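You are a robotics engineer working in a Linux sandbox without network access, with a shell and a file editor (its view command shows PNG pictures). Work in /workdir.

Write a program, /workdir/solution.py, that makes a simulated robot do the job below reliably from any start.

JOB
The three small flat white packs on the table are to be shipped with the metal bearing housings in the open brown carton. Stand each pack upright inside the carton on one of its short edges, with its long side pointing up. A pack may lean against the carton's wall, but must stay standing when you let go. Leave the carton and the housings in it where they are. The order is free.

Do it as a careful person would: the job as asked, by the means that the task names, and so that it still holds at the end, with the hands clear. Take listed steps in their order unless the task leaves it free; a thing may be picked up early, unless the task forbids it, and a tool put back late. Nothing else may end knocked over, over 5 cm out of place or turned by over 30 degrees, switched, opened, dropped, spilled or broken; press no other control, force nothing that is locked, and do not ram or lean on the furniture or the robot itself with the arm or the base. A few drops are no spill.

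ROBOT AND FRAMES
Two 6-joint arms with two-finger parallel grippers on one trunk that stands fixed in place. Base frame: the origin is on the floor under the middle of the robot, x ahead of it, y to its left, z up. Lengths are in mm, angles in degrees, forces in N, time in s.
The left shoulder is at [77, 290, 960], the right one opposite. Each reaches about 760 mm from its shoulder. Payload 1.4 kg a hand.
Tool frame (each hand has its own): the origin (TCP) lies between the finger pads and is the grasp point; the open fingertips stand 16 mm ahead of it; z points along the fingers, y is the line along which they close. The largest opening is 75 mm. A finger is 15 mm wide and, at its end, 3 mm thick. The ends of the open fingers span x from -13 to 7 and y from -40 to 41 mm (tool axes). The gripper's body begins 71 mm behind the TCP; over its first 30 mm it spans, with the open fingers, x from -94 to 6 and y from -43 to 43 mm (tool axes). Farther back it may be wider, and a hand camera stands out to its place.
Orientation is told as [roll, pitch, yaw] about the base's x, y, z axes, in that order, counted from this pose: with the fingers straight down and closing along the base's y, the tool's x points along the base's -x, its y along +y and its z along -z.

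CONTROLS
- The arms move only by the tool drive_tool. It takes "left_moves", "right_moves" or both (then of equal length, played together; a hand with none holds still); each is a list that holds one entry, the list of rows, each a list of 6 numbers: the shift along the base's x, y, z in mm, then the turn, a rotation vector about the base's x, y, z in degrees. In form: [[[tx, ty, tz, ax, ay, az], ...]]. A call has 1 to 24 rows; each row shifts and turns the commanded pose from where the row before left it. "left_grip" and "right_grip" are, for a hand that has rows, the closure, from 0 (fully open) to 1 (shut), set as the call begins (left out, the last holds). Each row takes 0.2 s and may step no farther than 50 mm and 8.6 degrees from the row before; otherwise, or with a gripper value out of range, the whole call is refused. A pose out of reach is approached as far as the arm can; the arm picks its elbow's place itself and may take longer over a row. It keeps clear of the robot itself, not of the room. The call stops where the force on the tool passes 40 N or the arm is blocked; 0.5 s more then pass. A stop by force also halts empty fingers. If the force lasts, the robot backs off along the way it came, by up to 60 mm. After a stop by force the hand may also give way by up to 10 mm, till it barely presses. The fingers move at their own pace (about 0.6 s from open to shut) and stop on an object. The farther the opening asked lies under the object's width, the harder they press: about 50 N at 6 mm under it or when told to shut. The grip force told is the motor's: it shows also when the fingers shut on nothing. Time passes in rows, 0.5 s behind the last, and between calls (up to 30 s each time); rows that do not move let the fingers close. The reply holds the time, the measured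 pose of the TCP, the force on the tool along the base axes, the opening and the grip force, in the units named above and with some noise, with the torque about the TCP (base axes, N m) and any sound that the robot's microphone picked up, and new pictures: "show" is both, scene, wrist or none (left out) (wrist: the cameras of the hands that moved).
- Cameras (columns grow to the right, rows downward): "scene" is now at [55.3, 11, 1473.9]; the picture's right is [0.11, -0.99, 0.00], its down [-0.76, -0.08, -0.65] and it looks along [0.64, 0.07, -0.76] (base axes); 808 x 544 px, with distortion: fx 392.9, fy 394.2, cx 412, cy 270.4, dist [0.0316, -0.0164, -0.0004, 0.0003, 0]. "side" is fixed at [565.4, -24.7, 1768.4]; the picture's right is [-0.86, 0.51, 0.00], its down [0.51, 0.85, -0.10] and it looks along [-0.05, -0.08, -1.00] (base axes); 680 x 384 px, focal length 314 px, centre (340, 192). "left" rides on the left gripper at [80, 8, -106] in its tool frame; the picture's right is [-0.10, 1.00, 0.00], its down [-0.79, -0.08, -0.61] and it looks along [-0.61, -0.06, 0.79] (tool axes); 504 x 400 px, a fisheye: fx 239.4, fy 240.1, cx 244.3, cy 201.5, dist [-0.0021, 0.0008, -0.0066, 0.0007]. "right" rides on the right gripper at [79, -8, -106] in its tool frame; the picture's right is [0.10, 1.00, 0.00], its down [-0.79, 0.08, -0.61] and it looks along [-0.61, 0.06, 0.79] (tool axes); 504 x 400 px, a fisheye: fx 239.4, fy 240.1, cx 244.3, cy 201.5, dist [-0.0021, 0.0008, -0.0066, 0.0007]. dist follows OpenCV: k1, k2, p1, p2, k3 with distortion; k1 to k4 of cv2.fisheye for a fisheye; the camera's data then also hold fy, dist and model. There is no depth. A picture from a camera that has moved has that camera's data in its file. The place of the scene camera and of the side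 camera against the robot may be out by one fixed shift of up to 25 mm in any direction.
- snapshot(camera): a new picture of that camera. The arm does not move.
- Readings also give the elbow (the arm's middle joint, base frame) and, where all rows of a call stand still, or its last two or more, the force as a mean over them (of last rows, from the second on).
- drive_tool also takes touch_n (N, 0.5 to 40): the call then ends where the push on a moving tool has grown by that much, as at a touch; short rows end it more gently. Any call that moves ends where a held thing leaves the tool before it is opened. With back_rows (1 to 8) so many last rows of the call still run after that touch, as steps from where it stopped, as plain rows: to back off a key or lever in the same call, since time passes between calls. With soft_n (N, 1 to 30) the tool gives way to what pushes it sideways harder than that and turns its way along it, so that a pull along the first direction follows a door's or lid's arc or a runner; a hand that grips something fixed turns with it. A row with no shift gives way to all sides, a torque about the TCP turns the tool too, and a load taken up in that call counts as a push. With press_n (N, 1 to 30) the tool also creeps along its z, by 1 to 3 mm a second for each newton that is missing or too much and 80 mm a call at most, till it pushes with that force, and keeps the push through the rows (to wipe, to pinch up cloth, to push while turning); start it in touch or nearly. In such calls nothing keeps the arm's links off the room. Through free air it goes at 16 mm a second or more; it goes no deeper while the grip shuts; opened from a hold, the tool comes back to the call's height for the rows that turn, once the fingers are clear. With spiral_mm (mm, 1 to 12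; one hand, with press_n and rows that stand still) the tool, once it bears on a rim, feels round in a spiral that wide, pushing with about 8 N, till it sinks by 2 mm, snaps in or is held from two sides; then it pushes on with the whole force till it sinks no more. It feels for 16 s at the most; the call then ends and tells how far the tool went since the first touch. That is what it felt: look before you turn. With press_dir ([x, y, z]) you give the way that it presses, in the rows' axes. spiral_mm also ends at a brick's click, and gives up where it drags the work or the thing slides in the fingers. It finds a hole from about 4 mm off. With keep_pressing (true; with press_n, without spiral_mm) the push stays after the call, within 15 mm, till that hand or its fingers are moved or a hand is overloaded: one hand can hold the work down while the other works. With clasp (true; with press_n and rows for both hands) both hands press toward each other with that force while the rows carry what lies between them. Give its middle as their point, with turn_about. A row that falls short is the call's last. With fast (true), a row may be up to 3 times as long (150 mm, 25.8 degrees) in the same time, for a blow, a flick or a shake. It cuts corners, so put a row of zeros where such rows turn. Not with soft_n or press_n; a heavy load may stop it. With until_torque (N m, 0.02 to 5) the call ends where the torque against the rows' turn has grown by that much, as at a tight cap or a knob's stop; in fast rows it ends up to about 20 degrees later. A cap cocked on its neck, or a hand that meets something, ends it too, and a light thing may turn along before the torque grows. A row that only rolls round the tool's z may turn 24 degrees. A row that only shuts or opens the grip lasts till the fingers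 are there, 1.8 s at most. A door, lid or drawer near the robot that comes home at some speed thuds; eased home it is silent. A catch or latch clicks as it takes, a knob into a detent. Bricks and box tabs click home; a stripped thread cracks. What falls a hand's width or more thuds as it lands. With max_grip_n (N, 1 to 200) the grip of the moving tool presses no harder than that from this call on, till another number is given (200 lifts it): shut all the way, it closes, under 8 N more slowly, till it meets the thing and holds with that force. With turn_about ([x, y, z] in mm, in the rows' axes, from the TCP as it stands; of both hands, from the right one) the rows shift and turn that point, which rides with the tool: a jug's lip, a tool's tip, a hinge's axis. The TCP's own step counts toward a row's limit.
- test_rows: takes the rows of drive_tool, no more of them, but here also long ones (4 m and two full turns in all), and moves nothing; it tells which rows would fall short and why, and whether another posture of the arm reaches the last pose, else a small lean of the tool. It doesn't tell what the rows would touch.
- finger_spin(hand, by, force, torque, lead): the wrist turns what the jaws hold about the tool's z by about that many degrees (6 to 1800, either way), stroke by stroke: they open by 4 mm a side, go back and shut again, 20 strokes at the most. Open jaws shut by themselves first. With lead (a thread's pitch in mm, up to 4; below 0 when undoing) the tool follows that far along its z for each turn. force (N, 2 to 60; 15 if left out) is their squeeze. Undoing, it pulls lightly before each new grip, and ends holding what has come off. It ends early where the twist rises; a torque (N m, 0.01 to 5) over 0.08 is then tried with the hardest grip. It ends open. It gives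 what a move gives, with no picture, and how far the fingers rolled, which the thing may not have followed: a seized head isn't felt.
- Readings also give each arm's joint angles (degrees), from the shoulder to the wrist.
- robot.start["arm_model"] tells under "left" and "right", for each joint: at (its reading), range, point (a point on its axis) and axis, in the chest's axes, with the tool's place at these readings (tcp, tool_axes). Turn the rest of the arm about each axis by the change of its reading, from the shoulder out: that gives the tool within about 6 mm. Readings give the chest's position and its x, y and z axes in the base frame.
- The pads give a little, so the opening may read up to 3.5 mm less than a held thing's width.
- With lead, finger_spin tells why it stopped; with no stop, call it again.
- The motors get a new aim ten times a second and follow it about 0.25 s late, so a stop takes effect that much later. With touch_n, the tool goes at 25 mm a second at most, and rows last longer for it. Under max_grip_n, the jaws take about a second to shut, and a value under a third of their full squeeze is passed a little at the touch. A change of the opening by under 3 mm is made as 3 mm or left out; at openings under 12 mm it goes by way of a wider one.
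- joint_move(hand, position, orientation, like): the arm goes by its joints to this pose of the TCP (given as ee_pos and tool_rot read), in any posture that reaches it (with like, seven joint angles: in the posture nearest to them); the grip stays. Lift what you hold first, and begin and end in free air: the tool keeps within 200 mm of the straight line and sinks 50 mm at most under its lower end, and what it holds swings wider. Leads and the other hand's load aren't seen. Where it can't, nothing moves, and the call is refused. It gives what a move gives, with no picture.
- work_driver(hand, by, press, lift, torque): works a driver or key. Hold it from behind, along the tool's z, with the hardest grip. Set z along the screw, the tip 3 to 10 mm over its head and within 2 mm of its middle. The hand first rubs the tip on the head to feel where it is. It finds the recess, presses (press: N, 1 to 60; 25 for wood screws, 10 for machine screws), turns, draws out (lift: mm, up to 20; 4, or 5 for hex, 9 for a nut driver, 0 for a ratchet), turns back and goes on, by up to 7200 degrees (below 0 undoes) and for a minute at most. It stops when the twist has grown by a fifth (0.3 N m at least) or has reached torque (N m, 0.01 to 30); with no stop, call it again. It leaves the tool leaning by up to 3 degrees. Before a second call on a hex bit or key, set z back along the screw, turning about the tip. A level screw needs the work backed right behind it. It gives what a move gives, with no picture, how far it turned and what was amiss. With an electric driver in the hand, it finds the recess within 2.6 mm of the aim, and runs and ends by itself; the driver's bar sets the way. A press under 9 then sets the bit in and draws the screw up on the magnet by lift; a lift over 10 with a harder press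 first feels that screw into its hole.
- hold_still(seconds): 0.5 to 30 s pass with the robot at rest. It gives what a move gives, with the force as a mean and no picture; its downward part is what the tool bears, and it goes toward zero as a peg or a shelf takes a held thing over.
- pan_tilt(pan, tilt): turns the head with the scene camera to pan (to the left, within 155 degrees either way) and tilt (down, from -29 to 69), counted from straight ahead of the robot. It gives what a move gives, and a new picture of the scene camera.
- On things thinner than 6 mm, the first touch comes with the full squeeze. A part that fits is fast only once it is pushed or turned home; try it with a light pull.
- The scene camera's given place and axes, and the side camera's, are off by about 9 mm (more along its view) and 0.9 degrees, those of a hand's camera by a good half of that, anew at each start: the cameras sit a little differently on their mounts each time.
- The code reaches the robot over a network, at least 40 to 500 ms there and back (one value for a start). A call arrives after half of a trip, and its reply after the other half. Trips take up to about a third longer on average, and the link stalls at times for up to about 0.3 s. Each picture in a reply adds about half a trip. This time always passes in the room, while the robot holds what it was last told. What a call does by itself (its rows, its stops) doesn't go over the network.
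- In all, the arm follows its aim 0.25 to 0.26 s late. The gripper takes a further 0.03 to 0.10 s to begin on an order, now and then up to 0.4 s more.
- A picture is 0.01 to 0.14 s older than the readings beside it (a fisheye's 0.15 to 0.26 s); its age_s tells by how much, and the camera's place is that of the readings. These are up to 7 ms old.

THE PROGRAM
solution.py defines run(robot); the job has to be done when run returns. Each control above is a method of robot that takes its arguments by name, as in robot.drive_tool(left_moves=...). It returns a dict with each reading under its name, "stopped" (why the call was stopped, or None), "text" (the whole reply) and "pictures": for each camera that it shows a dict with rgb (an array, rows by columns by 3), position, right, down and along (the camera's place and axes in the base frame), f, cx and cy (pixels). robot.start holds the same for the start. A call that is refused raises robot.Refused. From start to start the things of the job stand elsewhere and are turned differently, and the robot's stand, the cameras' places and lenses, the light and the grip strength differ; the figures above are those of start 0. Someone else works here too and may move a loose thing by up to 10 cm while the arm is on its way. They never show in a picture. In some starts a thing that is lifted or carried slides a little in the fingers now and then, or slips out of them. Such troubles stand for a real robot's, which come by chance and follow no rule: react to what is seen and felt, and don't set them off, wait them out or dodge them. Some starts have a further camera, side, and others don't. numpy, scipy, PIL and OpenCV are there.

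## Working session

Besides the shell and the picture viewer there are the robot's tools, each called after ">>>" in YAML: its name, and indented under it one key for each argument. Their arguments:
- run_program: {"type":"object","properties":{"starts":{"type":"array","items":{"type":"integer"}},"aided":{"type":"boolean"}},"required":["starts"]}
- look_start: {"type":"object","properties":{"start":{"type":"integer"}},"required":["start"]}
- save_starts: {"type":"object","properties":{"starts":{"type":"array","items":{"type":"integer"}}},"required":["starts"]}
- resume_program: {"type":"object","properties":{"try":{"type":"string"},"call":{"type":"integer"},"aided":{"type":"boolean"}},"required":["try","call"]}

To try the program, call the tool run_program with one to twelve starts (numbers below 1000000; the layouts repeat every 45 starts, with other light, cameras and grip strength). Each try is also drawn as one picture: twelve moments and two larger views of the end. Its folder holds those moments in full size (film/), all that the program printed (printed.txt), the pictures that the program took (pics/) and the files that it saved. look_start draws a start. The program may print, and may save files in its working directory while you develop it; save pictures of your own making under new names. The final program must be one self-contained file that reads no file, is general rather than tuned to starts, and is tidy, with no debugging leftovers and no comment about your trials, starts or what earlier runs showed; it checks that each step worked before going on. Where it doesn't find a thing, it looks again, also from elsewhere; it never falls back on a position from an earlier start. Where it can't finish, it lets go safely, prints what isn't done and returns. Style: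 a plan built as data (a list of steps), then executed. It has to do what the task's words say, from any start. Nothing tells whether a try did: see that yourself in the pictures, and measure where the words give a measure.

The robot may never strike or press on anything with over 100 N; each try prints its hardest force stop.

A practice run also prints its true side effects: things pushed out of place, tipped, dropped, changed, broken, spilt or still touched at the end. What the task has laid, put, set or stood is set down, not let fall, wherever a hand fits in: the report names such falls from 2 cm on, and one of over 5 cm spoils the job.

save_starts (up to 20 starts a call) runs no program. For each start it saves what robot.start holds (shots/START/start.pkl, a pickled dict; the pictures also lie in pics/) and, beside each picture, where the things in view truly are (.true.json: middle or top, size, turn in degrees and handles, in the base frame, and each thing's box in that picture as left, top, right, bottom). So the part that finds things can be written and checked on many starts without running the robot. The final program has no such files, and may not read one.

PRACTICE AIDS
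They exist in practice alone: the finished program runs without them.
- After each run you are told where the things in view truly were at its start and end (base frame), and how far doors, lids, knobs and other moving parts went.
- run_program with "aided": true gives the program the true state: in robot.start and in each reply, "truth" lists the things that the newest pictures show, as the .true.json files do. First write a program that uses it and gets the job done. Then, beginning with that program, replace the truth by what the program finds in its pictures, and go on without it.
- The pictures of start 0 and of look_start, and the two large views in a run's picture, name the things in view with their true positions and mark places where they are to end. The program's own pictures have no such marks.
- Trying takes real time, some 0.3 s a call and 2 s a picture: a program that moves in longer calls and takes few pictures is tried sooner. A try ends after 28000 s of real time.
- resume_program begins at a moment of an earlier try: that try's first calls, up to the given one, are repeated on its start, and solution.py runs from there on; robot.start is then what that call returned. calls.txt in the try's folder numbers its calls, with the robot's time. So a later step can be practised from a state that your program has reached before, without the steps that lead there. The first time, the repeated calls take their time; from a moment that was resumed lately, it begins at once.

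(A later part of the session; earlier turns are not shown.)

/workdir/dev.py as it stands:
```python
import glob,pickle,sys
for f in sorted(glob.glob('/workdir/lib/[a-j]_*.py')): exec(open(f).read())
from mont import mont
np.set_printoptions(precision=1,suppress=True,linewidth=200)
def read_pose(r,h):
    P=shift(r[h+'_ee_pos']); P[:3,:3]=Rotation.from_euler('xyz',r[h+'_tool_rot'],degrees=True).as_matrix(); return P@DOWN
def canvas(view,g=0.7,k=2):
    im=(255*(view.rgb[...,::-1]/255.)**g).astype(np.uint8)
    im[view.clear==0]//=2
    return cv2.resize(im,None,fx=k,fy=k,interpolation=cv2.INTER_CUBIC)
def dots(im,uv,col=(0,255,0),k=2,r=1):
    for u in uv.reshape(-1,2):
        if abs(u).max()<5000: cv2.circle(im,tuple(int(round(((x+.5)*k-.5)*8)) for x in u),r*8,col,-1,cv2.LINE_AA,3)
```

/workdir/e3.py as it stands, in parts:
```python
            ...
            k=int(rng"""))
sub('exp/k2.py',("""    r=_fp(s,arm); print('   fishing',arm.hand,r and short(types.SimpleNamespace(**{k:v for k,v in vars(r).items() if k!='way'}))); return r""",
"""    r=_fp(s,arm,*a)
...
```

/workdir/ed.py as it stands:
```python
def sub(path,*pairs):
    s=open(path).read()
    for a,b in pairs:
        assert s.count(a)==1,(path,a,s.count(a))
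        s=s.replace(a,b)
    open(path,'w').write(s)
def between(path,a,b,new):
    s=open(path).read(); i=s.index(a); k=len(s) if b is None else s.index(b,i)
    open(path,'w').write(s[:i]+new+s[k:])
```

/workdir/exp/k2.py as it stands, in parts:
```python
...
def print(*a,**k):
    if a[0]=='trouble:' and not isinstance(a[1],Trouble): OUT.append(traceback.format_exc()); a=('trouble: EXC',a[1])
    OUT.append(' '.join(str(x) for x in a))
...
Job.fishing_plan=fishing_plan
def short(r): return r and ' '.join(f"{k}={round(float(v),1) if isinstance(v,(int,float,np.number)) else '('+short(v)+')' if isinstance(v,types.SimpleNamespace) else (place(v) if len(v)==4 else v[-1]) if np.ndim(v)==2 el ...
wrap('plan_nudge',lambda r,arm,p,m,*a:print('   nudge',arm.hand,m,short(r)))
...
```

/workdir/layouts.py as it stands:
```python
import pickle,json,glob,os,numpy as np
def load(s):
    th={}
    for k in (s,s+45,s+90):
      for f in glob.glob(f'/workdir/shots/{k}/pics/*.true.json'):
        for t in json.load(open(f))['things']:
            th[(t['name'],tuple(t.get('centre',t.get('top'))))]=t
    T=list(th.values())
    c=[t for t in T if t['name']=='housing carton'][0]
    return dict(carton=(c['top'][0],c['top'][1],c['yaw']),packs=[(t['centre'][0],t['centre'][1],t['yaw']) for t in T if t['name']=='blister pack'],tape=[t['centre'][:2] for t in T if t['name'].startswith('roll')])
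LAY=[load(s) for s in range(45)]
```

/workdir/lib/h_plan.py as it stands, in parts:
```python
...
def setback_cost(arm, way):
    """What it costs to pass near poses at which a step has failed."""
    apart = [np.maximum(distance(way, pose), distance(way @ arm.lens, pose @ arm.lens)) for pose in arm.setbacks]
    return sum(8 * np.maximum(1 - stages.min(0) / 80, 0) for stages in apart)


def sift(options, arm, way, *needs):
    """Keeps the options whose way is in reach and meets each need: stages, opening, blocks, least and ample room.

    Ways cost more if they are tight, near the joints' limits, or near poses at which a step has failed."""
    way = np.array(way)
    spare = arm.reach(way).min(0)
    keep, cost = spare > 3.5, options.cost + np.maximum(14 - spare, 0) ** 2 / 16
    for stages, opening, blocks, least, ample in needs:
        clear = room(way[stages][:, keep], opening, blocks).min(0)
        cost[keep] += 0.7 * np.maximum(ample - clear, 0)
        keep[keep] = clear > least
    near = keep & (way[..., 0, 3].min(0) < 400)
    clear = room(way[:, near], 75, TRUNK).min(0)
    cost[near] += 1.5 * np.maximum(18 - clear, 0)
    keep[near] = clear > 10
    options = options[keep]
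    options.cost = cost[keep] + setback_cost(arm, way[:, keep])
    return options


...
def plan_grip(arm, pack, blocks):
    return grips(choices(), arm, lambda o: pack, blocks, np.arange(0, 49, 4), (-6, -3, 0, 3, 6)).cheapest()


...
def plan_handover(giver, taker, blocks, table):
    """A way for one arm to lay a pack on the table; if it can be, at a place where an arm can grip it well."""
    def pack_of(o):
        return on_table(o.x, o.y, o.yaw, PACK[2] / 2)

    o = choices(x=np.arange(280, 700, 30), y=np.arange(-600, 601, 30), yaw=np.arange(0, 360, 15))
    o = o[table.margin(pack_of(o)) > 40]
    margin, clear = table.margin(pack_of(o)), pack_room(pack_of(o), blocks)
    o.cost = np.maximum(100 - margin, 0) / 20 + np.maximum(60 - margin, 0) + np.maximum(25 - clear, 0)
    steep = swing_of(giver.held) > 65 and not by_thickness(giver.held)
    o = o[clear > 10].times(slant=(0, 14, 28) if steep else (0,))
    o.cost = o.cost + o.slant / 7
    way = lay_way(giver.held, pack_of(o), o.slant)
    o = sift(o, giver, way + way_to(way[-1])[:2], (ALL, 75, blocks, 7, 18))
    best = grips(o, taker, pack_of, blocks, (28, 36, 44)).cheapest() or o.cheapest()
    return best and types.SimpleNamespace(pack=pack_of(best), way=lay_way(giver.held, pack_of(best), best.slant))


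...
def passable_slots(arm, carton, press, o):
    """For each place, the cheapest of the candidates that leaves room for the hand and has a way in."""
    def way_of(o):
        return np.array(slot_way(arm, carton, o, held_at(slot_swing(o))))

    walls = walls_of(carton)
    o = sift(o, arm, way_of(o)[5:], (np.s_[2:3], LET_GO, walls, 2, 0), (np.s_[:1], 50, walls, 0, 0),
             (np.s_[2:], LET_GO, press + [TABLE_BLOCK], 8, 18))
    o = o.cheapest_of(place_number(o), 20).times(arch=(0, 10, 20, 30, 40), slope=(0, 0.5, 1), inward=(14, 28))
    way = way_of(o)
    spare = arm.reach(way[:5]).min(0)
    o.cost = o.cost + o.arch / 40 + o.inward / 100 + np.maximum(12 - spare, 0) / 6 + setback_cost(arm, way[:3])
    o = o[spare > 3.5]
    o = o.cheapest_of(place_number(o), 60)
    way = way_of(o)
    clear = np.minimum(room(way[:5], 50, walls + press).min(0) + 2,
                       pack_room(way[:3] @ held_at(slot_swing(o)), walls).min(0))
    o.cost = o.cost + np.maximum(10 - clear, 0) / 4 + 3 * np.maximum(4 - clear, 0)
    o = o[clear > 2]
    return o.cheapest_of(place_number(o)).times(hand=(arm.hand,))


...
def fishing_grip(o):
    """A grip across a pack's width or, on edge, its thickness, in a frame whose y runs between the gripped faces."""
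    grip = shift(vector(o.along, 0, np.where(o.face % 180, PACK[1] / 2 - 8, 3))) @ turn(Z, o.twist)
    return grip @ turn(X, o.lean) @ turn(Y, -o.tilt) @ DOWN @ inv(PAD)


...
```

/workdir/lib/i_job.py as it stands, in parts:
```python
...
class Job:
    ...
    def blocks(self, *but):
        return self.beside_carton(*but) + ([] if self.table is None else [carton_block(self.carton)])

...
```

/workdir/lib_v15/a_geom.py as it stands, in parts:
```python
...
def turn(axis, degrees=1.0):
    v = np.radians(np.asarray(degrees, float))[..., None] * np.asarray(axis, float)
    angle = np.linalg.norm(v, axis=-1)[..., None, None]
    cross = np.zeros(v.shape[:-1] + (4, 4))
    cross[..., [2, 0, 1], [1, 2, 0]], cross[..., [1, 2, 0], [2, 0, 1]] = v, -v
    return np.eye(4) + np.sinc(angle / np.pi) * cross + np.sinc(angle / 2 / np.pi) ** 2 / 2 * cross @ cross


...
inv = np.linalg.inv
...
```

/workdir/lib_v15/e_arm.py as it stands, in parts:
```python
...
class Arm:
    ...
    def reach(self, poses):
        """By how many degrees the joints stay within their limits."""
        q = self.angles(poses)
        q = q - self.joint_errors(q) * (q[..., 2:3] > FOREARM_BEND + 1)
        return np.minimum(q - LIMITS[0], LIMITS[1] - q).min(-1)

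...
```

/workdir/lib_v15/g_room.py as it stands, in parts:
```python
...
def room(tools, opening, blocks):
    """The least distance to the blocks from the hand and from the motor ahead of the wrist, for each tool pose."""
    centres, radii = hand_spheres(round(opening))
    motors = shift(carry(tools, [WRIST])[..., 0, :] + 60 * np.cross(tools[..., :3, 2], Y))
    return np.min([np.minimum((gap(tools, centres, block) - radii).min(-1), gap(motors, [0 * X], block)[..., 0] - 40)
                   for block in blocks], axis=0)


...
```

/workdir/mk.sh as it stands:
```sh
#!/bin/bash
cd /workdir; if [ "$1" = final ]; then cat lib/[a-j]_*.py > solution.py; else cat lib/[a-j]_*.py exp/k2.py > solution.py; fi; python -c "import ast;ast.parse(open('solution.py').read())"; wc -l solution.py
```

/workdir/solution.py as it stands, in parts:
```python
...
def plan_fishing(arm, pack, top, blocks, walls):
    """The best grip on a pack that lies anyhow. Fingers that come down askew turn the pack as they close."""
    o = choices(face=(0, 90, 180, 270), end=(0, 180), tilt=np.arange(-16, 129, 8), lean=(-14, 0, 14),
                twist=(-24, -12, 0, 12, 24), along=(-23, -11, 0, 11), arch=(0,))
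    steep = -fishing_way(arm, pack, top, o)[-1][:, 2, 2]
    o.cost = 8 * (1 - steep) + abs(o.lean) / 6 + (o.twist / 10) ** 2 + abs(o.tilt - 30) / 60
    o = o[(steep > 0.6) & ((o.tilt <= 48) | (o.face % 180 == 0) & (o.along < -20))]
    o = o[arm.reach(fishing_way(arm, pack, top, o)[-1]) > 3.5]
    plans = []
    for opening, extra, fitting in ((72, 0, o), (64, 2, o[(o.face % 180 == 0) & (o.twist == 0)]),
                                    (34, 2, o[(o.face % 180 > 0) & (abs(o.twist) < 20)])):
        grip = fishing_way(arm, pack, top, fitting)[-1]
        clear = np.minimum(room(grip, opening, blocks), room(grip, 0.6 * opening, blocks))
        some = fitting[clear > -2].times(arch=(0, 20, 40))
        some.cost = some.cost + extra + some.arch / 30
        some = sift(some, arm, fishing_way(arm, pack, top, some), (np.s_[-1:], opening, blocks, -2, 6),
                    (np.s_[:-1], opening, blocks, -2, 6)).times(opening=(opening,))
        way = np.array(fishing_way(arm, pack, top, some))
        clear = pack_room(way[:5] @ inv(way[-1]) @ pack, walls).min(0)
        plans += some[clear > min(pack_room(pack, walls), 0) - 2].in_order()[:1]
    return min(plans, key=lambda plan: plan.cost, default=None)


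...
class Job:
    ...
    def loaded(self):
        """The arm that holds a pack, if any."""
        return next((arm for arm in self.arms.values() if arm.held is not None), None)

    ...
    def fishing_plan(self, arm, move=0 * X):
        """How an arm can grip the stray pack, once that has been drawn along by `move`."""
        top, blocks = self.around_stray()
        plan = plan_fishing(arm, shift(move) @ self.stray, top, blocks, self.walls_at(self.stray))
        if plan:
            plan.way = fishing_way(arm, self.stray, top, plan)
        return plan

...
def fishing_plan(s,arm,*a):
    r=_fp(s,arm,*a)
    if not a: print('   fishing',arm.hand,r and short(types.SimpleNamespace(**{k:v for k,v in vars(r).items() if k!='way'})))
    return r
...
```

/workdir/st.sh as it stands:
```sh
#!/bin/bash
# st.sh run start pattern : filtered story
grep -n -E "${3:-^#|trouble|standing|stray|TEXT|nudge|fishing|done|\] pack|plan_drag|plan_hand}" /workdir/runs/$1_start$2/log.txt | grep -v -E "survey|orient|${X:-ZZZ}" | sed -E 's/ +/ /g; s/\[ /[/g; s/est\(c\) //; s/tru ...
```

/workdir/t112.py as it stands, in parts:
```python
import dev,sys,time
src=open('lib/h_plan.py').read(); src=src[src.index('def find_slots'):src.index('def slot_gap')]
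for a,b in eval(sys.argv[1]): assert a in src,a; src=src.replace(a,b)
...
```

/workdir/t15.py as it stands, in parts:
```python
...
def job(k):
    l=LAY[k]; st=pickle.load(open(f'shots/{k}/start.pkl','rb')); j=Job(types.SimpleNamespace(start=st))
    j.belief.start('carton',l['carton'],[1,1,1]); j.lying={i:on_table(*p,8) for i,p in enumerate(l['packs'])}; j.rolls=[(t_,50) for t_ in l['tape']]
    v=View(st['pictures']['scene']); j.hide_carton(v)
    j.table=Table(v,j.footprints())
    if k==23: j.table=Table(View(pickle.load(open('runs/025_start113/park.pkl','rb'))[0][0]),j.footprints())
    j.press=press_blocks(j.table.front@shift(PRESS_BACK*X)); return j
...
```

```bash
cd /workdir && python - <<'E'
from ed import *
sub('lib/h_plan.py',("""    spare = arm.reach(way[:5]).min(0)
    o.cost = o.cost + o.arch / 40 + o.inward / 100 + np.maximum(12 - spare, 0) / 6 + setback_cost(arm, way[:3])
    o = o[spare > 3.5]
""","""    spare = arm.reach(way)
    o.cost = o.cost + o.arch / 40 + o.inward / 100 + np.maximum(12 - spare[0], 0) / 6 + setback_cost(arm, way[:3])
    o = o[spare.min(0) > 3.5]
"""))
sub('exp/k2.py',("if k!='grip')","if k not in ('grip','way'))"))
E
sort -n t15_old_?.txt | cut -c1-150
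cat > t124.py <<'E'
from t15 import *
for k in map(int,sys.argv[1:]):
  j=job(k); s=f'{k} '; t=time.time()
  for h,arm in j.arms.items():
    s+=f' {h[0]}: '
    for face,along,tilt in ((0,-23,-16),(0,0,0),(0,0,16),(90,-23,-16),(90,0,0),(0,-23,104)):
        o=types.SimpleNamespace(face=face,along=along,tilt=tilt,twist=0,lean=0)
        arm.held=inv(fishing_grip(o))@turn(X,face)
        a=plan_handover(arm,arm,j.blocks(),j.table)
        if not a: s+=' NONE'; continue
        p=a.way[-1]@arm.held
        s+=f" {room(np.array(a.way),75,j.blocks()).min():.0f}/{np.degrees(np.arcsin(p[2,0])) if tilt<100 else 0:.0f}{'' if plan_grip(arm,a.pack,j.blocks()) else '!'}"
    arm.held=None
  print(s,f'{time.time()-t:.0f}s',flush=True)
E
(python t124.py 9 11 12 15 23 27 28 > a.txt & python t124.py 29 32 33 36 39 42 44 > b.txt; wait; cat a.txt b.txt)
```

```text
0 18s  Gr44 ..P7 .L17r11d9t24 | Dl180 .Gr44 ..P7 .L24r7d9t-30 | Dl260 ..Gr44 P7 .L29r16d26 | 5s
1 26s  Gl36 .P7 .L3r7 | Dl100 Gl44 .P2 .L2 | Dr220 .Gl44 ..P2 .L3 | 3s
2 19s  Gr44 P1 .L1 | .Gr44 ..P1 .L0 | Dl60 .Gl44 ..P2 .L1 | 3s
3 40s  Gl32 ..P6 .L2 | Dr60 Gr44 ..P2 .L1 | Dl80 Gl44 ..P1 .L1 | 7s
4 31s  .Gl40 .P4 .L2 | Dl20 Gl44 .P2 ..L0 | Dl80 .Gl40 ..P4 ..L0 | 6s
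5 22s  Gr44 ..P2 .L3 | .Gl44 .P2 ..L1 | Gl32 .P6 ..L0 | 4s
6 18s  Gr44 P9 .L42r16d35 | Gl44 ..P9 ..L41r7d35t24 | Gl44 ..P9 .L29r16d26 | 2s
7 20s  Gl44 .P3 .L14r11d16 | Dl40 Gl44 ..P4 .L6t-24 | Dr120 .Gl44 ..P4 .L6t24 | 4s
8 19s  .Gr44 ..P1 .L1 | Gl44 .P4 .L1 | Dr80 .Gr44 .P1 .L1 | 4s
9 19s  Gr44 ..P2 .L3 | .Gl48 ..P1 .L1 | Gl44 .P2 .L1 | 3s
10 21s  Gr44 .P2 .L2 | Gl44 .P6 .L10d9t-24 | Gl44 .P4 .L13r11d16 | 2s
11 15s  Gl44 .P5 .L6r7 | Dr80 Gr44 ..P3 .L2 | Dl260 Gl44 P5 .L5r7 | 5s
12 15s  .Gr44 ..P6 .L1 | Gr48 P4 ..L1 | Gl40 .P3 .L1 | 5s
13 19s  Gl44 .P7 .L16r7d9t24 | Dl60 Gl44 ..P7 .L29r16d16t-24 | Gl32 ..P14 .L21r16d16 | 3s
14 23s  Gr36 ..P5 .L1 | Gl32 .P5 .L1 | Dl100 Gl44 .P1 .L1 | 3s
15 29s  Gl44 ..P1 .L3 | Dl60 Gl44 .P1 .L2 | ..Gl32 ..P6 ..L1 | 6s
16 16s  Gr40 ..P6 .L4t-18 | Dl220 ..Gr44 ..P4 .L4t18 | Dl280 ..Gr44 ..P3 .L9r11 | 3s
17 20s  Gr44 .P2 .L0 | Gl44 .P1 .L0 | .Gr36 ..P4 .L0 | 3s
18 15s  Gr44 .P1 .L1 | Gl44 .P2 .L4 | .Gr40 ..P2 .L1 | 3s
19 28s  .Gl44 ..P1 .L1 | Gl40 .P2 .L0 | Dr20 .Gr44 ..P1 .L1 | 4s
20 22s  Gr44 P3 .L8r11 | Gl36 P10 .L7t-24 | Dl160 .Gr44 ..P3 .L6t18 | 3s
21 16s  ..Gl48 ..P1 .L3r7 | Gl32 ..P6 .L1 | Dl140 Gl44 ..P2 .L3 | 4s
22 40s  Gl40 .P3 .L2 | Dl40 Gl44 .P2 ..L0 | Dl60 .Gl44 ..P2 ..L0 | 8s
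23 27s  Dr100 .Gr44 ..P1 .L2 | Dr120 .Gr44 ..P1 .L2 | Dr200s .Gr48 ..P1 .L1 | 5s
24 20s  Gr44 P1 .L1 | Gl44 ..P2 .L1 | Gl36 .P7 .L1 | 3s
25 12s  Gr44 ..P1 .L1 | Gl44 ..P2 .L1 | .Gr44 ..P1 .L1 | 3s
26 18s  Gr44 .P5 .L3r7 | Gl32 ..P8 ..L4t18 | Dl280 Gl44 ..P3 .L1 | 5s
27 16s  Gr44 ..P4 .L1 | Gl44 .P5 .L6t-18 | Gl44 .P4 .L4r7 | 4s
28 20s  Gr44 .P4 .L0 | .Gl44 ..P1 ..L0 | Gl44 .P1 ..L2 | 5s
29 37s  Gl44 ..P3 ..L0 | Gl36 ..P5 .L1 | Dl40 .Gl44 ..P3 .L0 | 6s
30 13s  Gr44 ..P7 ..L16r11d9t24 | Gl44 ..P9 .L22r7d9t30 | Dl260 .Gr44 .P7 .L12r11t-24 | 3s
31 15s  Gr44 ..P5 .L8t24 | Dl140 .Gr44 ..P5 .L19r11d16 | Dl300 .Gr44 .P6 .L11d9t-24 | 4s
32 20s  Gr44 .P1 ..L1 | Gl36 ..P7 .L3 | Dl60~ Gl36 ..P7 .L1 | 4s
33 28s  Gr44 ..P4 .L1 | Gl32 .P6 .L3 | Dl120 Gl44 .P2 .L1 | 4s
34 17s  .Gl44 ..P3 .L2 | Gl44 ..P3 .L1 | Gl40 ..P4 .L1 | 4s
35 20s  Gr44 ..P4 .L5r7 | Gl36 ..P14 .L12r11t24 | Dr220 .Gr44 .P4 .L3r7 | 4s
36 15s  Gr44 .P1 .L1 | Gl44 .P5 .L10d9t-24 | .Gr44 ..P1 .L2 | 4s
37 19s  Gr44 ..P2 .L2 | Gl44 ..P1 .L2 | Gl44 ..P1 .L1 | 3s
38 25s  Gl44 .P5 .L6t-18 | Dr60 Gr44 .P2 .L2 | Dl320 .Gr44 ..P2 .L2 | 4s
39 23s  Gl36 ..P6 .L1 | Gr44 P6 .L9r7t24 | Dl220s .Gl44 ..P3 .L3 | 5s
40 16s  Gr44 .P4 .L9r7d9t24 | .Gr44 ..P4 .L6r7d9 | Dl180 .Gr44 ..P4 .L6r7 | 3s
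41 24s  Gr44 P3 .L1 | Gl44 .P4 .L0 | Dl60 Gl44 P4 .L1 | 3s
42 11s  Gr44 .P5 .L3r7 | Gl44 ..P1 .L3 | Gl44 .P1 ..L1 | 4s
43 23s  Gr44 ..P2 .L1 | Gl44 .P2 .L0 | Dl40 .Gl44 ..P2 .L1 | 3s
44 29s  Gl44 ..P2 ..L0 | Gr40 P6 .L1 | Dl140 Gr44 ..P4 .L3 | 5s
9  l:  24/0 29/0 29/-0 20/0 25/0 21/0 r:  23/0 21/0 29/14 19/0 30/0 21/0 10s
11  l:  19/0 18/0 18/-0 23/0 26/0 18/0 r:  21/0 32/28 31/14 25/0 23/0 23/0 11s
12  l:  17/0 36/14 34/-0 19/0 21/0 20/0 r:  27/0 18/0 17/-0 59/0 12/0 19/0 6s
15  l:  19/0 22/14 17/-0 29/0 18/0 23/0 r:  29/0 21/0 17/-0 24/0 34/0 23/0 8s
23  l:  82/0 58/28 30/14 69/0 82/0 22/0 r:  50/0 52/0 51/-0 86/0 63/0 22/0 16s
27  l:  20/0 31/0 41/-0 32/0 38/0 19/0 r:  27/0 25/28 43/28 18/0 11/0 31/0 8s
28  l:  19/0 25/0 25/-0 63/0 59/0 31/0 r:  23/0 19/14 20/-0 21/0 34/0 27/0 21s
29  l:  30/0 22/0 37/-0 23/0 31/0 21/0 r:  32/0 19/14 19/-0 7/0 12/0 21/0 14s
32  l:  17/14 20/0 17/-0 52/0 41/0 19/0 r:  30/0 21/28 21/14 10/0 15/0 21/0 5s
33  l:  21/0 21/0 23/-0 28/0 20/0 30/0 r:  16/28 16/0 28/14 30/0 32/0 19/0 9s
36  l:  20/0 28/0 23/-0 27/0 46/0 24/0 r:  27/0 19/0 20/14 25/0 29/0 25/0 10s
39  l:  24/0 46/28 48/14 20/0 26/0 18/0 r:  16/0 20/0 48/14 19/0 23/0 26/0 6s
42  l:  24/0 27/0 34/-0 19/0 32/0 20/0 r:  16/28 17/28 17/14 24/0 32/0 13/0 3s
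44  l:  19/14 44/14 42/-0 42/0 18/0 19/0 r:  19/0 36/0 37/-0 19/0 20/0 20/0 9s
```

```bash
cd /workdir && (nohup python t15.py $(seq 0 44) > t15_new.txt 2>&1 &) ; ./mk.sh && python - <<'E'
from ed import *
sub('solution.py',("tilt=np.arange(-16, 129, 8), lean=(-14, 0, 14),\n                twist","tilt=(0, 8), lean=(-14, 0, 14),\n                twist"),
 ("slant=(0, 14, 28) if steep","slant=(28,) if steep"))
open('solution.py','a').write('''
_pr=plan_recovery
FORCED=[]
def plan_recovery(job):
    if len(FORCED)<1 and not job.loaded() and job.stray is None:
        for n,p in list(job.lying.items()):
            job.stray=job.lying.pop(n)
            if any(job.fishing_plan(a) for a in job.arms.values()): FORCED.append(1); break
            job.lying[n]=job.stray; job.stray=None
    return _pr(job)
''')
E
```

```text
2483 solution.py
```

>>> run_program:
  starts: [354,17,9]
  aided: true

```text
start 354: the program ran to its end; ended at 1002 s after 478 calls; force stops 0; side effects: none; picture: runs/070_start354/film.png
truly, at the start (base frame, mm): blister pack middle [499.0, -97.0, 758.0], turned -127.0 degrees; housing carton top [510.0, 140.0, 753.0], turned 83.0 degrees; blister pack middle [674.0, 203.0, 758.0], turned 34.0 degrees; blister pack middle [561.0, 326.0, 758.0], turned -87.0 degrees; bearing in the bearing housing middle [488.0, 207.0, 776.0], slid to 0.0 (shut 0.0, open 7.0); bearing housing middle [488.0, 207.0, 763.0], turned 82.0 degrees; bearing in the bearing housing middle [482.0, 140.0, 776.0], slid to 0.0 (shut 0.0, open 7.0); open carton middle [510.0, 140.0, 806.0], turned 83.0 degrees; bearing housing middle [482.0, 140.0, 763.0], turned 83.0 degrees; roll of hazard tape middle [405.0, 424.0, 774.0], turned -90.0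 degrees; bearing in the bearing housing middle [475.0, 80.0, 776.0], slid to 0.0 (shut 0.0, open 7.0); bearing in the bearing housing middle [546.0, 199.0, 776.0], slid to 0.0 (shut 0.0, open 7.0); bearing housing middle [475.0, 80.0, 763.0], turned 83.0 degrees; bearing in the bearing housing middle [537.0, 139.0, 776.0], slid to 0.0 (shut 0.0, open 7.0); bearing housing middle [546.0, 199.0, 763.0], turned 84.0 degrees; bearing housing middle [537.0, 139.0, 763.0], turned 83.0 degrees
truly, at the end (base frame, mm): blister pack middle [450.0, 120.0, 788.0], turned -176.0 degrees; housing carton top [510.0, 137.0, 753.0], turned 83.0 degrees; blister pack middle [541.0, 231.0, 788.0], turned 4.0 degrees; blister pack middle [478.0, 46.0, 788.0], turned 4.0 degrees; roll of hazard tape middle [405.0, 424.0, 774.0], turned -90.0 degrees; bearing in the bearing housing middle [486.0, 205.0, 776.0], slid to 0.0 (shut 0.0, open 7.0); bearing housing middle [486.0, 205.0, 763.0], turned 82.0 degrees; bearing in the bearing housing middle [545.0, 197.0, 776.0], slid to 0.0 (shut 0.0, open 7.0); bearing in the bearing housing middle [482.0, 137.0, 776.0], slid to 0.0 (shut 0.0, open 7.0); bearing housing middle [545.0, 197.0, 763.0], turned 84.0 degrees; open carton middle [510.0, 137.0, 806.0], turned 83.0 degrees; bearing housing middle [482.0, 137.0, 763.0], turned 84.0 degrees
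truly, parts that move: bearing in the bearing housing slides from 0 (shut) to 7 (open) mm: 0 at the start, 0 to 0 on the way, 0 at the end
trouble: a pack stands too near the place that was meant for the next one
trouble: the pack slipped out of the fingers
trouble: the left hand cannot get the pack down to the carton's floor
done ['[-23.  58.  38.] 90', '[-94.  21.  38.] 90', '[-24.  57.  38.] 90', '[ 97. -19.  38.] 90']

start 17: the program ran to its end; ended at 462 s after 242 calls; force stops 0; side effects: none; picture: runs/070_start17/film.png
truly, at the start (base frame, mm): blister pack middle [437.0, -239.0, 758.0], turned 174.0 degrees; housing carton top [358.0, -24.0, 753.0], turned 17.0 degrees; blister pack middle [479.0, 175.0, 758.0], turned -16.0 degrees; blister pack middle [375.0, 136.0, 758.0], turned 23.0 degrees; bearing in the bearing housing middle [347.0, 1.0, 776.0], slid to 0.0 (shut 0.0, open 7.0); bearing in the bearing housing middle [289.0, -16.0, 776.0], slid to 0.0 (shut 0.0, open 7.0); open carton middle [358.0, -24.0, 806.0], turned 17.0 degrees; bearing in the bearing housing middle [410.0, 24.0, 776.0], slid to 0.0 (shut 0.0, open 7.0); bearing housing middle [347.0, 1.0, 763.0], turned 17.0 degrees; bearing housing middle [289.0, -16.0, 763.0], turned 17.0 degrees; bearing housing middle [410.0, 24.0, 763.0], turned 16.0 degrees; roll of hazard tape middle [273.0, 325.0, 774.0], turned -90.0 degrees; bearing in the bearing housing middle [369.0, -49.0, 776.0], slid to 0.0 (shut 0.0, open 7.0); bearing in the bearing housing middle [299.0, -68.0, 776.0], slid to 0.0 (shut 0.0, open 7.0); bearing housing middle [369.0, -49.0, 763.0], turned 17.0 degrees; bearing in the bearing housing middle [427.0, -33.0, 776.0], slid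 to 0.0 (shut 0.0, open 7.0)
truly, at the end (base frame, mm): blister pack middle [391.0, -73.0, 788.0], turned 118.0 degrees; housing carton top [358.0, -24.0, 753.0], turned 17.0 degrees; blister pack middle [384.0, 43.0, 788.0], turned -62.0 degrees; blister pack middle [322.0, -91.0, 788.0], turned -62.0 degrees; roll of hazard tape middle [273.0, 325.0, 774.0], turned -90.0 degrees; bearing in the bearing housing middle [299.0, -67.0, 776.0], slid to 0.0 (shut 0.0, open 7.0); bearing housing middle [299.0, -67.0, 763.0], turned 15.0 degrees
truly, parts that move: bearing in the bearing housing slides from 0 (shut) to 7 (open) mm: 0 at the start, 0 to 0 on the way, 0 at the end
trouble: the pack slipped out of the fingers
done ['[ 17. -57.  38.] 90', '[44. 56. 38.] 90', '[-54. -54.  38.] 90']

start 9: the program ran to its end; ended at 573 s after 318 calls; force stops 0; side effects: none; picture: runs/070_start9/film.png
truly, at the start (base frame, mm): blister pack middle [434.0, -185.0, 758.0], turned -161.0 degrees; housing carton top [500.0, 22.0, 753.0], turned 101.0 degrees; blister pack middle [646.0, 175.0, 758.0], turned -66.0 degrees; blister pack middle [492.0, 270.0, 758.0], turned -177.0 degrees; roll of hazard tape middle [484.0, 375.0, 774.0], turned -90.0 degrees; bearing in the bearing housing middle [457.0, 78.0, 776.0], slid to 0.0 (shut 0.0, open 7.0); bearing housing middle [457.0, 78.0, 763.0], turned 100.0 degrees; bearing in the bearing housing middle [515.0, 89.0, 776.0], slid to 0.0 (shut 0.0, open 7.0); bearing housing middle [515.0, 89.0, 763.0], turned 103.0 degrees; open carton middle [500.0, 22.0, 806.0], turned 101.0 degrees; bearing in the bearing housing middle [474.0, 13.0, 776.0], slid to 0.0 (shut 0.0, open 7.0);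 bearing in the bearing housing middle [526.0, 30.0, 776.0], slid to 0.0 (shut 0.0, open 7.0); bearing housing middle [474.0, 13.0, 763.0], turned 102.0 degrees; bearing housing middle [526.0, 30.0, 763.0], turned 101.0 degrees; bearing in the bearing housing middle [486.0, -46.0, 776.0], slid to 0.0 (shut 0.0, open 7.0); bearing housing middle [486.0, -46.0, 763.0], turned 101.0 degrees
truly, at the end (base frame, mm): blister pack middle [457.0, -41.0, 788.0], turned -175.0 degrees; housing carton top [501.0, 22.0, 753.0], turned 101.0 degrees; blister pack middle [444.0, 27.0, 788.0], turned 20.0 degrees; blister pack middle [476.0, 115.0, 788.0], turned 123.0 degrees; roll of hazard tape middle [484.0, 375.0, 774.0], turned -90.0 degrees
truly, parts that move: bearing in the bearing housing slides from 0 (shut) to 7 (open) mm: 0 at the start, 0 to 0 on the way, 0 at the end
trouble: the pack slipped out of the fingers
trouble: the right hand does not see the pack where it was
trouble: the pack has turned in the fingers
trouble: the pack does not hang in the fingers as it should
trouble: the right hand does not see the pack where it was
done ['[ 53. -55.  38.] 90', '[-95.  -7.  38.] 90', '[-16. -55.  38.] 90', '[-96.  -7.  38.] 90']
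```

```bash
cd /workdir && for s in 354 17 9; do echo == $s; W=170 ./st.sh 070 $s "^#|trouble|TEXT|fishing|plan_hand|lay_down|\] pack|lower" 1 60; done
```

```text
== 354
70: fishing left None
71: fishing right cost=1.5 face=0 end=0 tilt=0 lean=0 twist=0 along=-23 opening=72
72: fishing left None
73: fishing right cost=1.5 face=0 end=0 tilt=0 lean=0 twist=0 along=-23 opening=72
74:#94 t216.7 pick up fallen pack right
75: fishing right cost=1.5 face=0 end=0 tilt=0 lean=0 twist=0 along=-23 opening=72
80: fishing right cost=2.7 face=0 end=180 tilt=8 lean=14 twist=0 along=-11 opening=72
84:#106 t250.3 lay pack down for left hand right left 3
85: plan_handover pack=[460. -120. 758.]
86:#113 t275.9 grip pack with left hand left 3
87: [43] pack 1 [460.3 -113.5 2.6] [-260.8 9.8 8. ] e [-1.8 3.3 0. ] tilt 0
88: [44] pack 1 [460.1 -113.3 2.7] [-260.7 10.1 8. ] e [-1.8 3. 0. ] tilt 0
89: [45] pack 1 [459.9 -113.3 2.6] [-260.8 10.4 8. ] e [-1.7 2.7 0. ] tilt 0
90:#126 t297.3 turn pack upright left -7
98:#143 t320.5 stand pack in carton left cost=0.7 wall=3 along=-24 tip=0 lean=4 rest=3 drop=0
100: lower #145 n0 off [0.3 -0.8 -0.1] F [-7.0, 1.9, -2.2] w 49.8 q 48
101: lower #149 n3 off [-0.6 -0.3 -0.3] F [1.1, 0.0, -1.3] w 49.8 q 63
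103: lower #153 n2 off [3. 0.4 -1.4] F [-5.9, 2.7, -1.1] w 49.8 q 67
104: lower #156 n2 off [2.9 0.5 -4.1] F [3.3, -2.3, -1.4] w 49.8 q 64
105: lower #158 n1 off [-0.8 0.7 0.3] F [-1.2, -0.1, -1.7] w 49.8 q 77
106: lower #160 n1 off [0.2 0. 1. ] F [-4.7, 2.5, 1.6] w 49.8 q 76
107:#163 t348.1 check that pack stands cost=0.7 wall=3 along=-24 tip=0 lean=4 rest=3 drop=0
110:trouble: a pack stands too near place that was meant for next one
167:#240 t533.6 grip pack with left hand left 0
168: [86] pack 1 [546.6 331.2 93.5] [190.3 -24.8 8. ] e [0.5 -3.2 0. ] tilt 0
169: [87] pack 1 [546.7 332.3 93.7] [191.5 -24.7 8. ] e [-0.6 -3.2 0. ] tilt 0
170: [88] pack 1 [546.2 331.1 93.5] [190.2 -24.4 8. ] e [0.6 -3.6 0. ] tilt 0
171:#255 t570.5 turn pack upright left -9
173: TEXT 256 stopped in row 5 (left hand): held thing left tool; commanded pose is now measured one [517.3, 352.3, 919.4] [11.0, -37.4, -90.9] [-3.8, -2.4, -0.8]
174:trouble: pack slipped out of fingers
226:#331 t752.9 grip pack with left hand left 0
227: [123] pack 1 [543.2 335.8 88.7] [194.2 -21.9 8. ] e [1.4 -3.5 0. ] tilt 0
228: [124] pack 1 [543.6 336.9 88.7] [195.3 -22.2 8. ] e [0.2 -3.2 0. ] tilt 0
229: [125] pack 1 [543.5 336.1 88.7] [194.5 -22. 8. ] e [1. -3.3 0. ] tilt 0
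230:#345 t784.4 turn pack upright left -7
238:#358 t801.6 stand pack in carton left cost=0.7 wall=3 along=54 tip=0 lean=4 rest=3 drop=0
240: lower #363 n1 off [-0.1 0.4 2. ] F [-1.5, 0.6, 0.5] w 49.4 q 54
241: lower #364 n0 off [0.8 -0.6 -1.4] F [0.5, -0.6, 1.7] w 49.4 q 68
243: lower #367 n1 off [0.8 -0.6 -0.5] F [1.1, 0.9, -1.6] w 49.6 q 71
244: lower #370 n2 off [1.9 0.5 12.9] F [-0.5, -0.5, 9.7] w 49.6 q 68
245:trouble: left hand cannot get pack down to carton's floor
249:#375 t828.4 turn pack upright left -1
250:#375 t828.4 stand pack in carton left cost=8.2 wall=0 along=24 tip=6 lean=-2 rest=3 drop=0
252: lower #380 n2 off [2.3 0. 0.3] F [4.2, -1.0, -1.0] w 49.6 q 71
253: lower #381 n0 off [0.7 0.4 -0.7] F [-1.9, 1.3, -0.8] w 49.6 q 69
255: lower #385 n2 off [-1.8 1. -0.4] F [-5.8, 4.0, 0.1] w 49.6 q 68
256: lower #386 n0 off [0.8 -0.4 -0. ] F [-4.1, 2.3, 0.0] w 49.6 q 66
257: lower #389 n2 off [-0.1 -0.5 -1.7] F [5.0, -2.8, 0.0] w 49.6 q 60
258: lower #390 n0 off [0.6 0.2 1. ] F [-11.3, 3.7, 0.3] w 49.6 q 60
259:#393 t865.8 check that pack stands cost=8.2 wall=0 along=24 tip=6 lean=-2 rest=3 drop=0
262:#398 t874.7 draw pack nearer left 1
264: [135] pack 1 [663.3 211.6 -145.2] [85.2 -157.4 8. ] e [-0.7 2.5 0. ] tilt 0
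265: [136] pack 1 [667.3 407.1 -144.2] [280. -142. 8.] e [0.9 4.2 0. ] tilt 0
266:#413 t902.4 grip pack with left hand left 1
267: [137] pack 1 [665. 402.1 -144.6] [274.9 -140.2 8. ] e [6. 2.4 0. ] tilt 0
268: [138] pack 1 [664.3 404.7 -144.4] [277.3 -139.3 8. ] e [3.5 1.5 0. ] tilt 0
269: [139] pack 1 [664.7 404.8 -144.3] [277.4 -139.6 8. ] e [3.4 1.8 0. ] tilt 0
270:#428 t923.5 turn pack upright left -9
279:#443 t948.3 stand pack in carton left cost=2.6 wall=2 along=24 tip=6 lean=6 rest=3 drop=0
281: lower #449 n3 off [1.8 -0.5 3.8] F [10.3, -3.8, 2.1] w 49.8 q 54
== 17
18: fishing left cost=1.2 face=0 end=180 tilt=0 lean=0 twist=0 along=-23 opening=72
19: fishing left cost=1.2 face=0 end=180 tilt=0 lean=0 twist=0 along=-23 opening=72
20: fishing right None
21:#27 t47.1 pick up fallen pack left
22: fishing left cost=1.2 face=0 end=180 tilt=0 lean=0 twist=0 along=-23 opening=72
25: fishing left cost=2.1 face=0 end=180 tilt=0 lean=0 twist=0 along=11 opening=72
29:#43 t80.6 lay pack down for left hand left left 3
30: plan_handover pack=[370. 240. 758.]
31:#47 t113.5 grip pack with left hand left 3
32: [10] pack 1 [368.7 234.2 61.5] [92. 252.2 8. ] e [1.7 -0.6 0. ] tilt 0
33: [11] pack 1 [368.2 233.9 61.5] [91.3 251.6 8. ] e [2.3 -0. 0. ] tilt 0
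34: [12] pack 1 [368.1 234.3 61.9] [91.7 252.1 8. ] e [1.9 -0.5 0. ] tilt 0
35: TEXT 57 stopped in row 3 (left hand): held thing left tool; commanded pose is now measured one [362.9, 217.9, 802.5] [4.7, -46.6, 56.4] [-1.9, 2.2, 0.6]
36:trouble: pack slipped out of fingers
39:#60 t133.2 grip pack with right hand right 1
40: [14] pack 1 [417.5 -245.7 173.5] [7.7 -222.9 8. ] e [5. -5.8 0. ] tilt 0
42: [15] pack 1 [421.6 -246.4 173.4] [10.3 -224.6 8. ] e [2.4 -4.1 0. ] tilt 0
43: [16] pack 1 [422.9 -245.4 173.4] [11.1 -224.9 8. ] e [1.6 -3.8 0. ] tilt 0
44:#79 t188.5 turn pack upright right -11
50:#92 t211 stand pack in carton right cost=0.4 wall=1 along=-18 tip=0 lean=8 rest=3 drop=0
52: lower #95 n1 off [-0.1 -1.5 -0.9] F [-1.6, -0.1, -1.6] w 49.8 q 67
53: lower #98 n2 off [0.3 -0.8 1.2] F [-2.1, -1.5, -2.0] w 49.8 q 84
55: lower #102 n2 off [-1.1 0.5 -2.1] F [1.6, 2.4, -1.8] w 49.8 q 89
56: lower #103 n0 off [0.8 1.3 0.1] F [-0.2, 0.6, 1.7] w 49.8 q 91
57: lower #105 n1 off [-0.2 -0.4 -0.5] F [-3.1, -2.5, -2.9] w 49.8 q 94
58: lower #108 n2 off [1.1 0.1 2.1] F [1.4, 0.5, 6.4] w 49.8 q 95
59:#111 t239.6 check that pack stands cost=0.4 wall=1 along=-18 tip=0 lean=8 rest=3 drop=0
62:#116 t249.4 grip pack with left hand left 0
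63: [22] pack 1 [363.3 232.4 63.5] [84.9 249.5 8. ] e [3.1 0.7 0. ] tilt 0
64: [23] pack 1 [362.9 232.4 63.4] [84.6 249.6 8. ] e [3.4 0.6 0. ] tilt 0
65: [24] pack 1 [363.2 233.2 63.7] [85.2 250.1 8. ] e [2.7 0.1 0. ] tilt 0
66:#130 t272.9 turn pack upright left -7
75:#148 t302.5 stand pack in carton left cost=0.6 wall=3 along=42 tip=0 lean=4 rest=3 drop=0
77: lower #151 n1 off [-0.9 0.1 -0.8] F [-4.1, 4.5, -2.9] w 49.8 q 53
78: lower #152 n0 off [-0.7 -0.9 0.3] F [-0.3, 0.5, 1.3] w 49.8 q 66
80: lower #156 n2 off [1.3 -1.6 -1.1] F [-2.6, 0.4, -2.6] w 49.8 q 70
81: lower #159 n2 off [2.2 -1.5 -0.8] F [2.2, -3.7, -0.6] w 49.8 q 68
82: lower #161 n1 off [-0.8 0.7 -0.6] F [-0.2, 1.1, -3.1] w 49.8 q 78
83: lower #164 n2 off [0.9 0.4 2.5] F [0.3, 0.1, 4.5] w 49.8 q 78
84:#167 t331 check that pack stands cost=0.6 wall=3 along=42 tip=0 lean=4 rest=3 drop=0
87:#171 t338.4 draw pack nearer right 2
89: [30] pack 1 [373. 127.3 21.8] [65. 148.5 8. ] e [-1.9 -0.5 0. ] tilt 0
90: [31] pack 1 [399.6 153.6 22.1] [98.2 166.9 8. ] e [-1.7 -1.9 0. ] tilt 0
91:#183 t364.8 grip pack with right hand right 2
92: [32] pack 1 [397.9 152.1 22. ] [96. 165.9 8. ] e [0.5 -0.9 0. ] tilt 0
93: [33] pack 1 [396.5 152.2 21.9] [94.7 166.5 8. ] e [1.8 -1.4 0. ] tilt 0
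94: [34] pack 1 [396.5 152.2 21.9] [94.7 166.4 8. ] e [1.8 -1.4 0. ] tilt 0
95:#197 t387.5 turn pack upright right -9
102:#210 t408.7 stand pack in carton right cost=0.3 wall=1 along=54 tip=0 lean=6 rest=3 drop=0
104: lower #213 n1 off [1.1 -1.3 -1.3] F [0.3, 0.7, 1.4] w 49.8 q 89
105: lower #216 n2 off [1.1 0.2 -0.3] F [-0.6, -0.5, -1.8] w 49.8 q 104
107: lower #220 n2 off [1. 0.6 0.2] F [1.6, 2.0, -1.5] w 49.8 q 107
108: lower #221 n0 off [1. 0.2 -0.1] F [-1.1, -1.0, 0.1] w 49.8 q 110
109: lower #223 n1 off [0.8 0.4 -0.9] F [1.6, 1.3, -2.0] w 49.8 q 113
110: lower #226 n2 off [1.3 1. 2.5] F [0.4, -0.3, 6.4] w 49.8 q 114
111:#229 t436.8 check that pack stands cost=0.3 wall=1 along=54 tip=0 lean=6 rest=3 drop=0
114:#233 t444.9 check that pack stands cost=0.4 wall=1 along=-17.6 tip=0 lean=8 rest=3 drop=0
117:#236 t448.2 check that pack stands cost=0.6 wall=3 along=44.4 tip=0 lean=4 rest=3 drop=0
== 9
24: fishing left None
25: fishing right cost=1.2 face=0 end=0 tilt=0 lean=0 twist=0 along=0 opening=72
26: fishing left None
27: fishing right cost=1.2 face=0 end=0 tilt=0 lean=0 twist=0 along=0 opening=72
28:#29 t48 pick up fallen pack right
29: fishing right cost=1.2 face=0 end=0 tilt=0 lean=0 twist=0 along=0 opening=72
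32: fishing right cost=0.7 face=0 end=0 tilt=0 lean=0 twist=0 along=-23 opening=72
36: TEXT 41 stopped in row 7 (right hand): held thing left tool; commanded pose is now measured one [411.2, -185.7, 840.2] [-4.1, -1.7, 20.7] [-0.7, -0.2, -1.9]
37:trouble: pack slipped out of fingers
40:#44 t75.7 grip pack with right hand right 0
41: [15] pack 1 [422.4 -194.3 11.2] [190.4 -111.3 8. ] e [-0.4 4.1 0. ] tilt 0
42: [16] pack 1 [422.3 -194.6 11. ] [190.6 -111. 8. ] e [-0.6 3.8 0. ] tilt 0
43: [17] pack 0 [422.3 -194.6 11. ] [190.6 -111. 8. ] e [-36.3 82. 0. ] tilt 0
44:trouble: right hand does not see pack where it was
50:#57 t112.4 grip pack with left hand left 0
51: [21] pack 1 [499.8 258.8 0.9] [-235.9 39.2 8. ] e [-9.1 0.3 0. ] tilt 0
52: [22] pack 1 [499.6 257.7 1. ] [-234.8 38.9 8. ] e [-10.2 0.6 0. ] tilt 0
53: [23] pack 1 [499.7 259.2 1.5] [-236.2 40.2 8. ] e [-8.8 -0.8 0. ] tilt 0
54:#69 t153.6 turn pack upright left -11
65:#83 t173.4 stand pack in carton left cost=3.1 wall=0 along=-6 tip=0 lean=8 rest=3 drop=0
67:trouble: pack has turned in fingers
72:#94 t197.6 turn pack upright left -11
77:trouble: pack does not hang in fingers as it should
79:#109 t233.7 lay pack down for left hand left left 3
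80: plan_handover pack=[430. 210. 758.]
81: DRIFT #111 lay_down [15.6 3.1 26.2] q3 153.9
83:#114 t259.1 grip pack with left hand left 3
84: [32] pack 1 [426.5 211.8 0.1] [-209.8 -35.8 8. ] e [-1. -5.7 0. ] tilt 0
85: [33] pack 1 [426.3 211.6 0. ] [-209.3 -35.7 8. ] e [-1.5 -5.8 0. ] tilt 0
86: [34] pack 1 [427.4 211.3 0. ] [-209.1 -34.9 8. ] e [-1.7 -6.7 0. ] tilt 0
87:#127 t273.7 turn pack upright left -11
97:#141 t293.6 stand pack in carton left cost=3.1 wall=0 along=-6 tip=0 lean=8 rest=3 drop=0
99: lower #145 n2 off [-0.7 -0.7 0.6] F [-2.0, 1.1, -1.4] w 49.8 q 49
100: lower #146 n0 off [0.2 -1.3 -0.2] F [0.6, -0.4, 1.1] w 49.8 q 60
102: lower #150 n2 off [-0.6 -1.2 -1. ] F [-1.6, 1.5, -1.7] w 50 q 60
103: lower #153 n2 off [0.4 0.2 -1. ] F [2.7, -1.8, 0.0] w 49.8 q 57
104: lower #156 n2 off [-1.1 1.2 0.4] F [-1.3, 0.9, -1.8] w 50 q 67
105: lower #159 n2 off [0.9 -0.4 3.1] F [-2.5, 0.8, 4.1] w 50 q 66
106:#162 t320.6 check that pack stands cost=3.1 wall=0 along=-6 tip=0 lean=8 rest=3 drop=0
109:#166 t327.9 draw pack nearer right 2
111: [40] pack 0 [498.2 -136.9 10.9] [146.7 -27.3 8. ] e [7.4 -2.7 0. ] tilt 0
112:trouble: right hand does not see pack where it was
128:#186 t365.9 draw pack nearer right 1
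130: [51] pack 1 [491.2 -144.2 12.2] [153.1 -31.5 8. ] e [1.1 1.6 0. ] tilt 0
131: [52] pack 1 [516.7 -172.8 11.8] [185.7 -11.4 8. ] e [-2.4 0.3 0. ] tilt 0
132:#197 t399.5 grip pack with right hand right 1
133: [53] pack 1 [513.1 -173.1 11.9] [185.5 -15.1 8. ] e [-2.3 3.9 0. ] tilt 0
134: [54] pack 1 [512.5 -173. 12. ] [185.1 -15.4 8. ] e [-1.9 4.2 0. ] tilt 0
135: [55] pack 1 [513. -174.2 11.8] [186.4 -15.1 8. ] e [-3.2 3.9 0. ] tilt 0
136:#208 t414.2 turn pack upright right -13
146:#224 t435.1 stand pack in carton right cost=1.6 wall=1 along=-54 tip=0 lean=10 rest=3 drop=0
148: lower #228 n2 off [-0.6 -1.2 -1.4] F [-3.9, -2.0, -1.2] w 49.8 q 39
149: lower #232 n3 off [-0.2 -0.7 -1.6] F [3.2, 2.5, -0.6] w 49.8 q 47
151: lower #236 n2 off [1.8 1.5 0.3] F [-8.2, -6.1, -2.6] w 49.8 q 51
152: lower #239 n2 off [0.6 -0.7 -4.1] F [6.5, 4.1, -0.8] w 49.8 q 48
153: lower #242 n2 off [-1.1 0.8 0.5] F [3.6, 2.9, -2.0] w 49.8 q 65
154: lower #245 n2 off [1.7 -0.2 1.1] F [-1.3, -0.2, -1.8] w 49.8 q 63
155:#248 t465.2 check that pack stands cost=1.6 wall=1 along=-54 tip=0 lean=10 rest=3 drop=0
158:#252 t471.4 grip pack with left hand left 0
159: [61] pack 1 [651.4 165.4 112.4] [-124. 176.6 8. ] e [1.5 -5.1 0. ] tilt 0
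```

```bash
cd /workdir && sort -n t15_old_?.txt > t15_old.txt; wc -l t15_new.txt; python - <<'E'
import re
o={l.split()[0]:l for l in open('t15_old.txt')}
for l in open('t15_new.txt'):
    k=l.split()[0]; f=lambda s:' '.join(s.split()[2:-1])
    g=lambda s:re.sub(r'L\d+','L',f(s).replace('.',''))
    if g(l)!=g(o[k]): print(k,'old',f(o[k]),'\n  new',f(l))
E
pgrep -f t15.py
```

```text
45 t15_new.txt
3 old Gl32 ..P6 .L2 | Dr60 Gr44 ..P2 .L1 | Dl80 Gl44 ..P1 .L1 | 
  new Gl32 ..P6 ..L2 | Dl60 .Gl44 ..P1 .L2 | Dl80 Gl44 ..P1 .L1 |
10 old Gr44 .P2 .L2 | Gl44 .P6 .L10d9t-24 | Gl44 .P4 .L13r11d16 | 
  new Gr44 .P2 .L2 | Gl44 .P4 .L13r11d16 | Gl44 .P6 .L10d9t-24 |
12 old .Gr44 ..P6 .L1 | Gr48 P4 ..L1 | Gl40 .P3 .L1 | 
  new .Gr44 ..P6 .L1 | Gl40 .P3 .L1 | Gr48 P4 ..L1 |
16 old Gr40 ..P6 .L4t-18 | Dl220 ..Gr44 ..P4 .L4t18 | Dl280 ..Gr44 ..P3 .L9r11 | 
  new Gr40 ..P6 .L4t18 | Dl220 ..Gr44 ..P4 .L4t-18 | Dl280 ..Gr44 ..P3 .L9r11 |
20 old Gr44 P3 .L8r11 | Gl36 P10 .L7t-24 | Dl160 .Gr44 ..P3 .L6t18 | 
  new Gr44 P3 .L8r11 | Gl36 P10 .L7r7t-24 | Dl160 .Gr44 ..P3 .L6t18 |
21 old ..Gl48 ..P1 .L3r7 | Gl32 ..P6 .L1 | Dl140 Gl44 ..P2 .L3 | 
  new ..Gl48 ..P1 .L3r7 | Gl32 ..P6 .L1 | Dl140 Gl44 ..P1 .L3 |
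25 old Gr44 ..P1 .L1 | Gl44 ..P2 .L1 | .Gr44 ..P1 .L1 | 
  new Gr44 ..P1 .L1 | .Gr44 ..P1 .L1 | Gl44 ..P2 .L1 |
28 old Gr44 .P4 .L0 | .Gl44 ..P1 ..L0 | Gl44 .P1 ..L2 | 
  new .Gl44 ..P1 ..L2 | Gl44 .P1 ..L0 | Gr44 .P4 .L0 |
42 old Gr44 .P5 .L3r7 | Gl44 ..P1 .L3 | Gl44 .P1 ..L1 | 
  new Gr44 .P5 .L5 | Gl44 ..P1 ..L2 | Gl44 .P1 ..L1 |
44 old Gl44 ..P2 ..L0 | Gr40 P6 .L1 | Dl140 Gr44 ..P4 .L3 | 
  new Gl44 ..P2 ..L0 | Gr40 P5 .L1 | Dl140 Gr44 ..P4 .L3 |
```

```bash
cd /workdir && ./mk.sh final && cp -r lib lib_v16 && cp solution.py final_v16.py && md5sum solution.py && awk 'length>120' solution.py | wc -l && python -m pyflakes solution.py 2>&1 | head
```

```text
2364 solution.py
2dd570ca933d04bf302668c11f817eb2  solution.py
0
python3.13: No module named pyflakes
```

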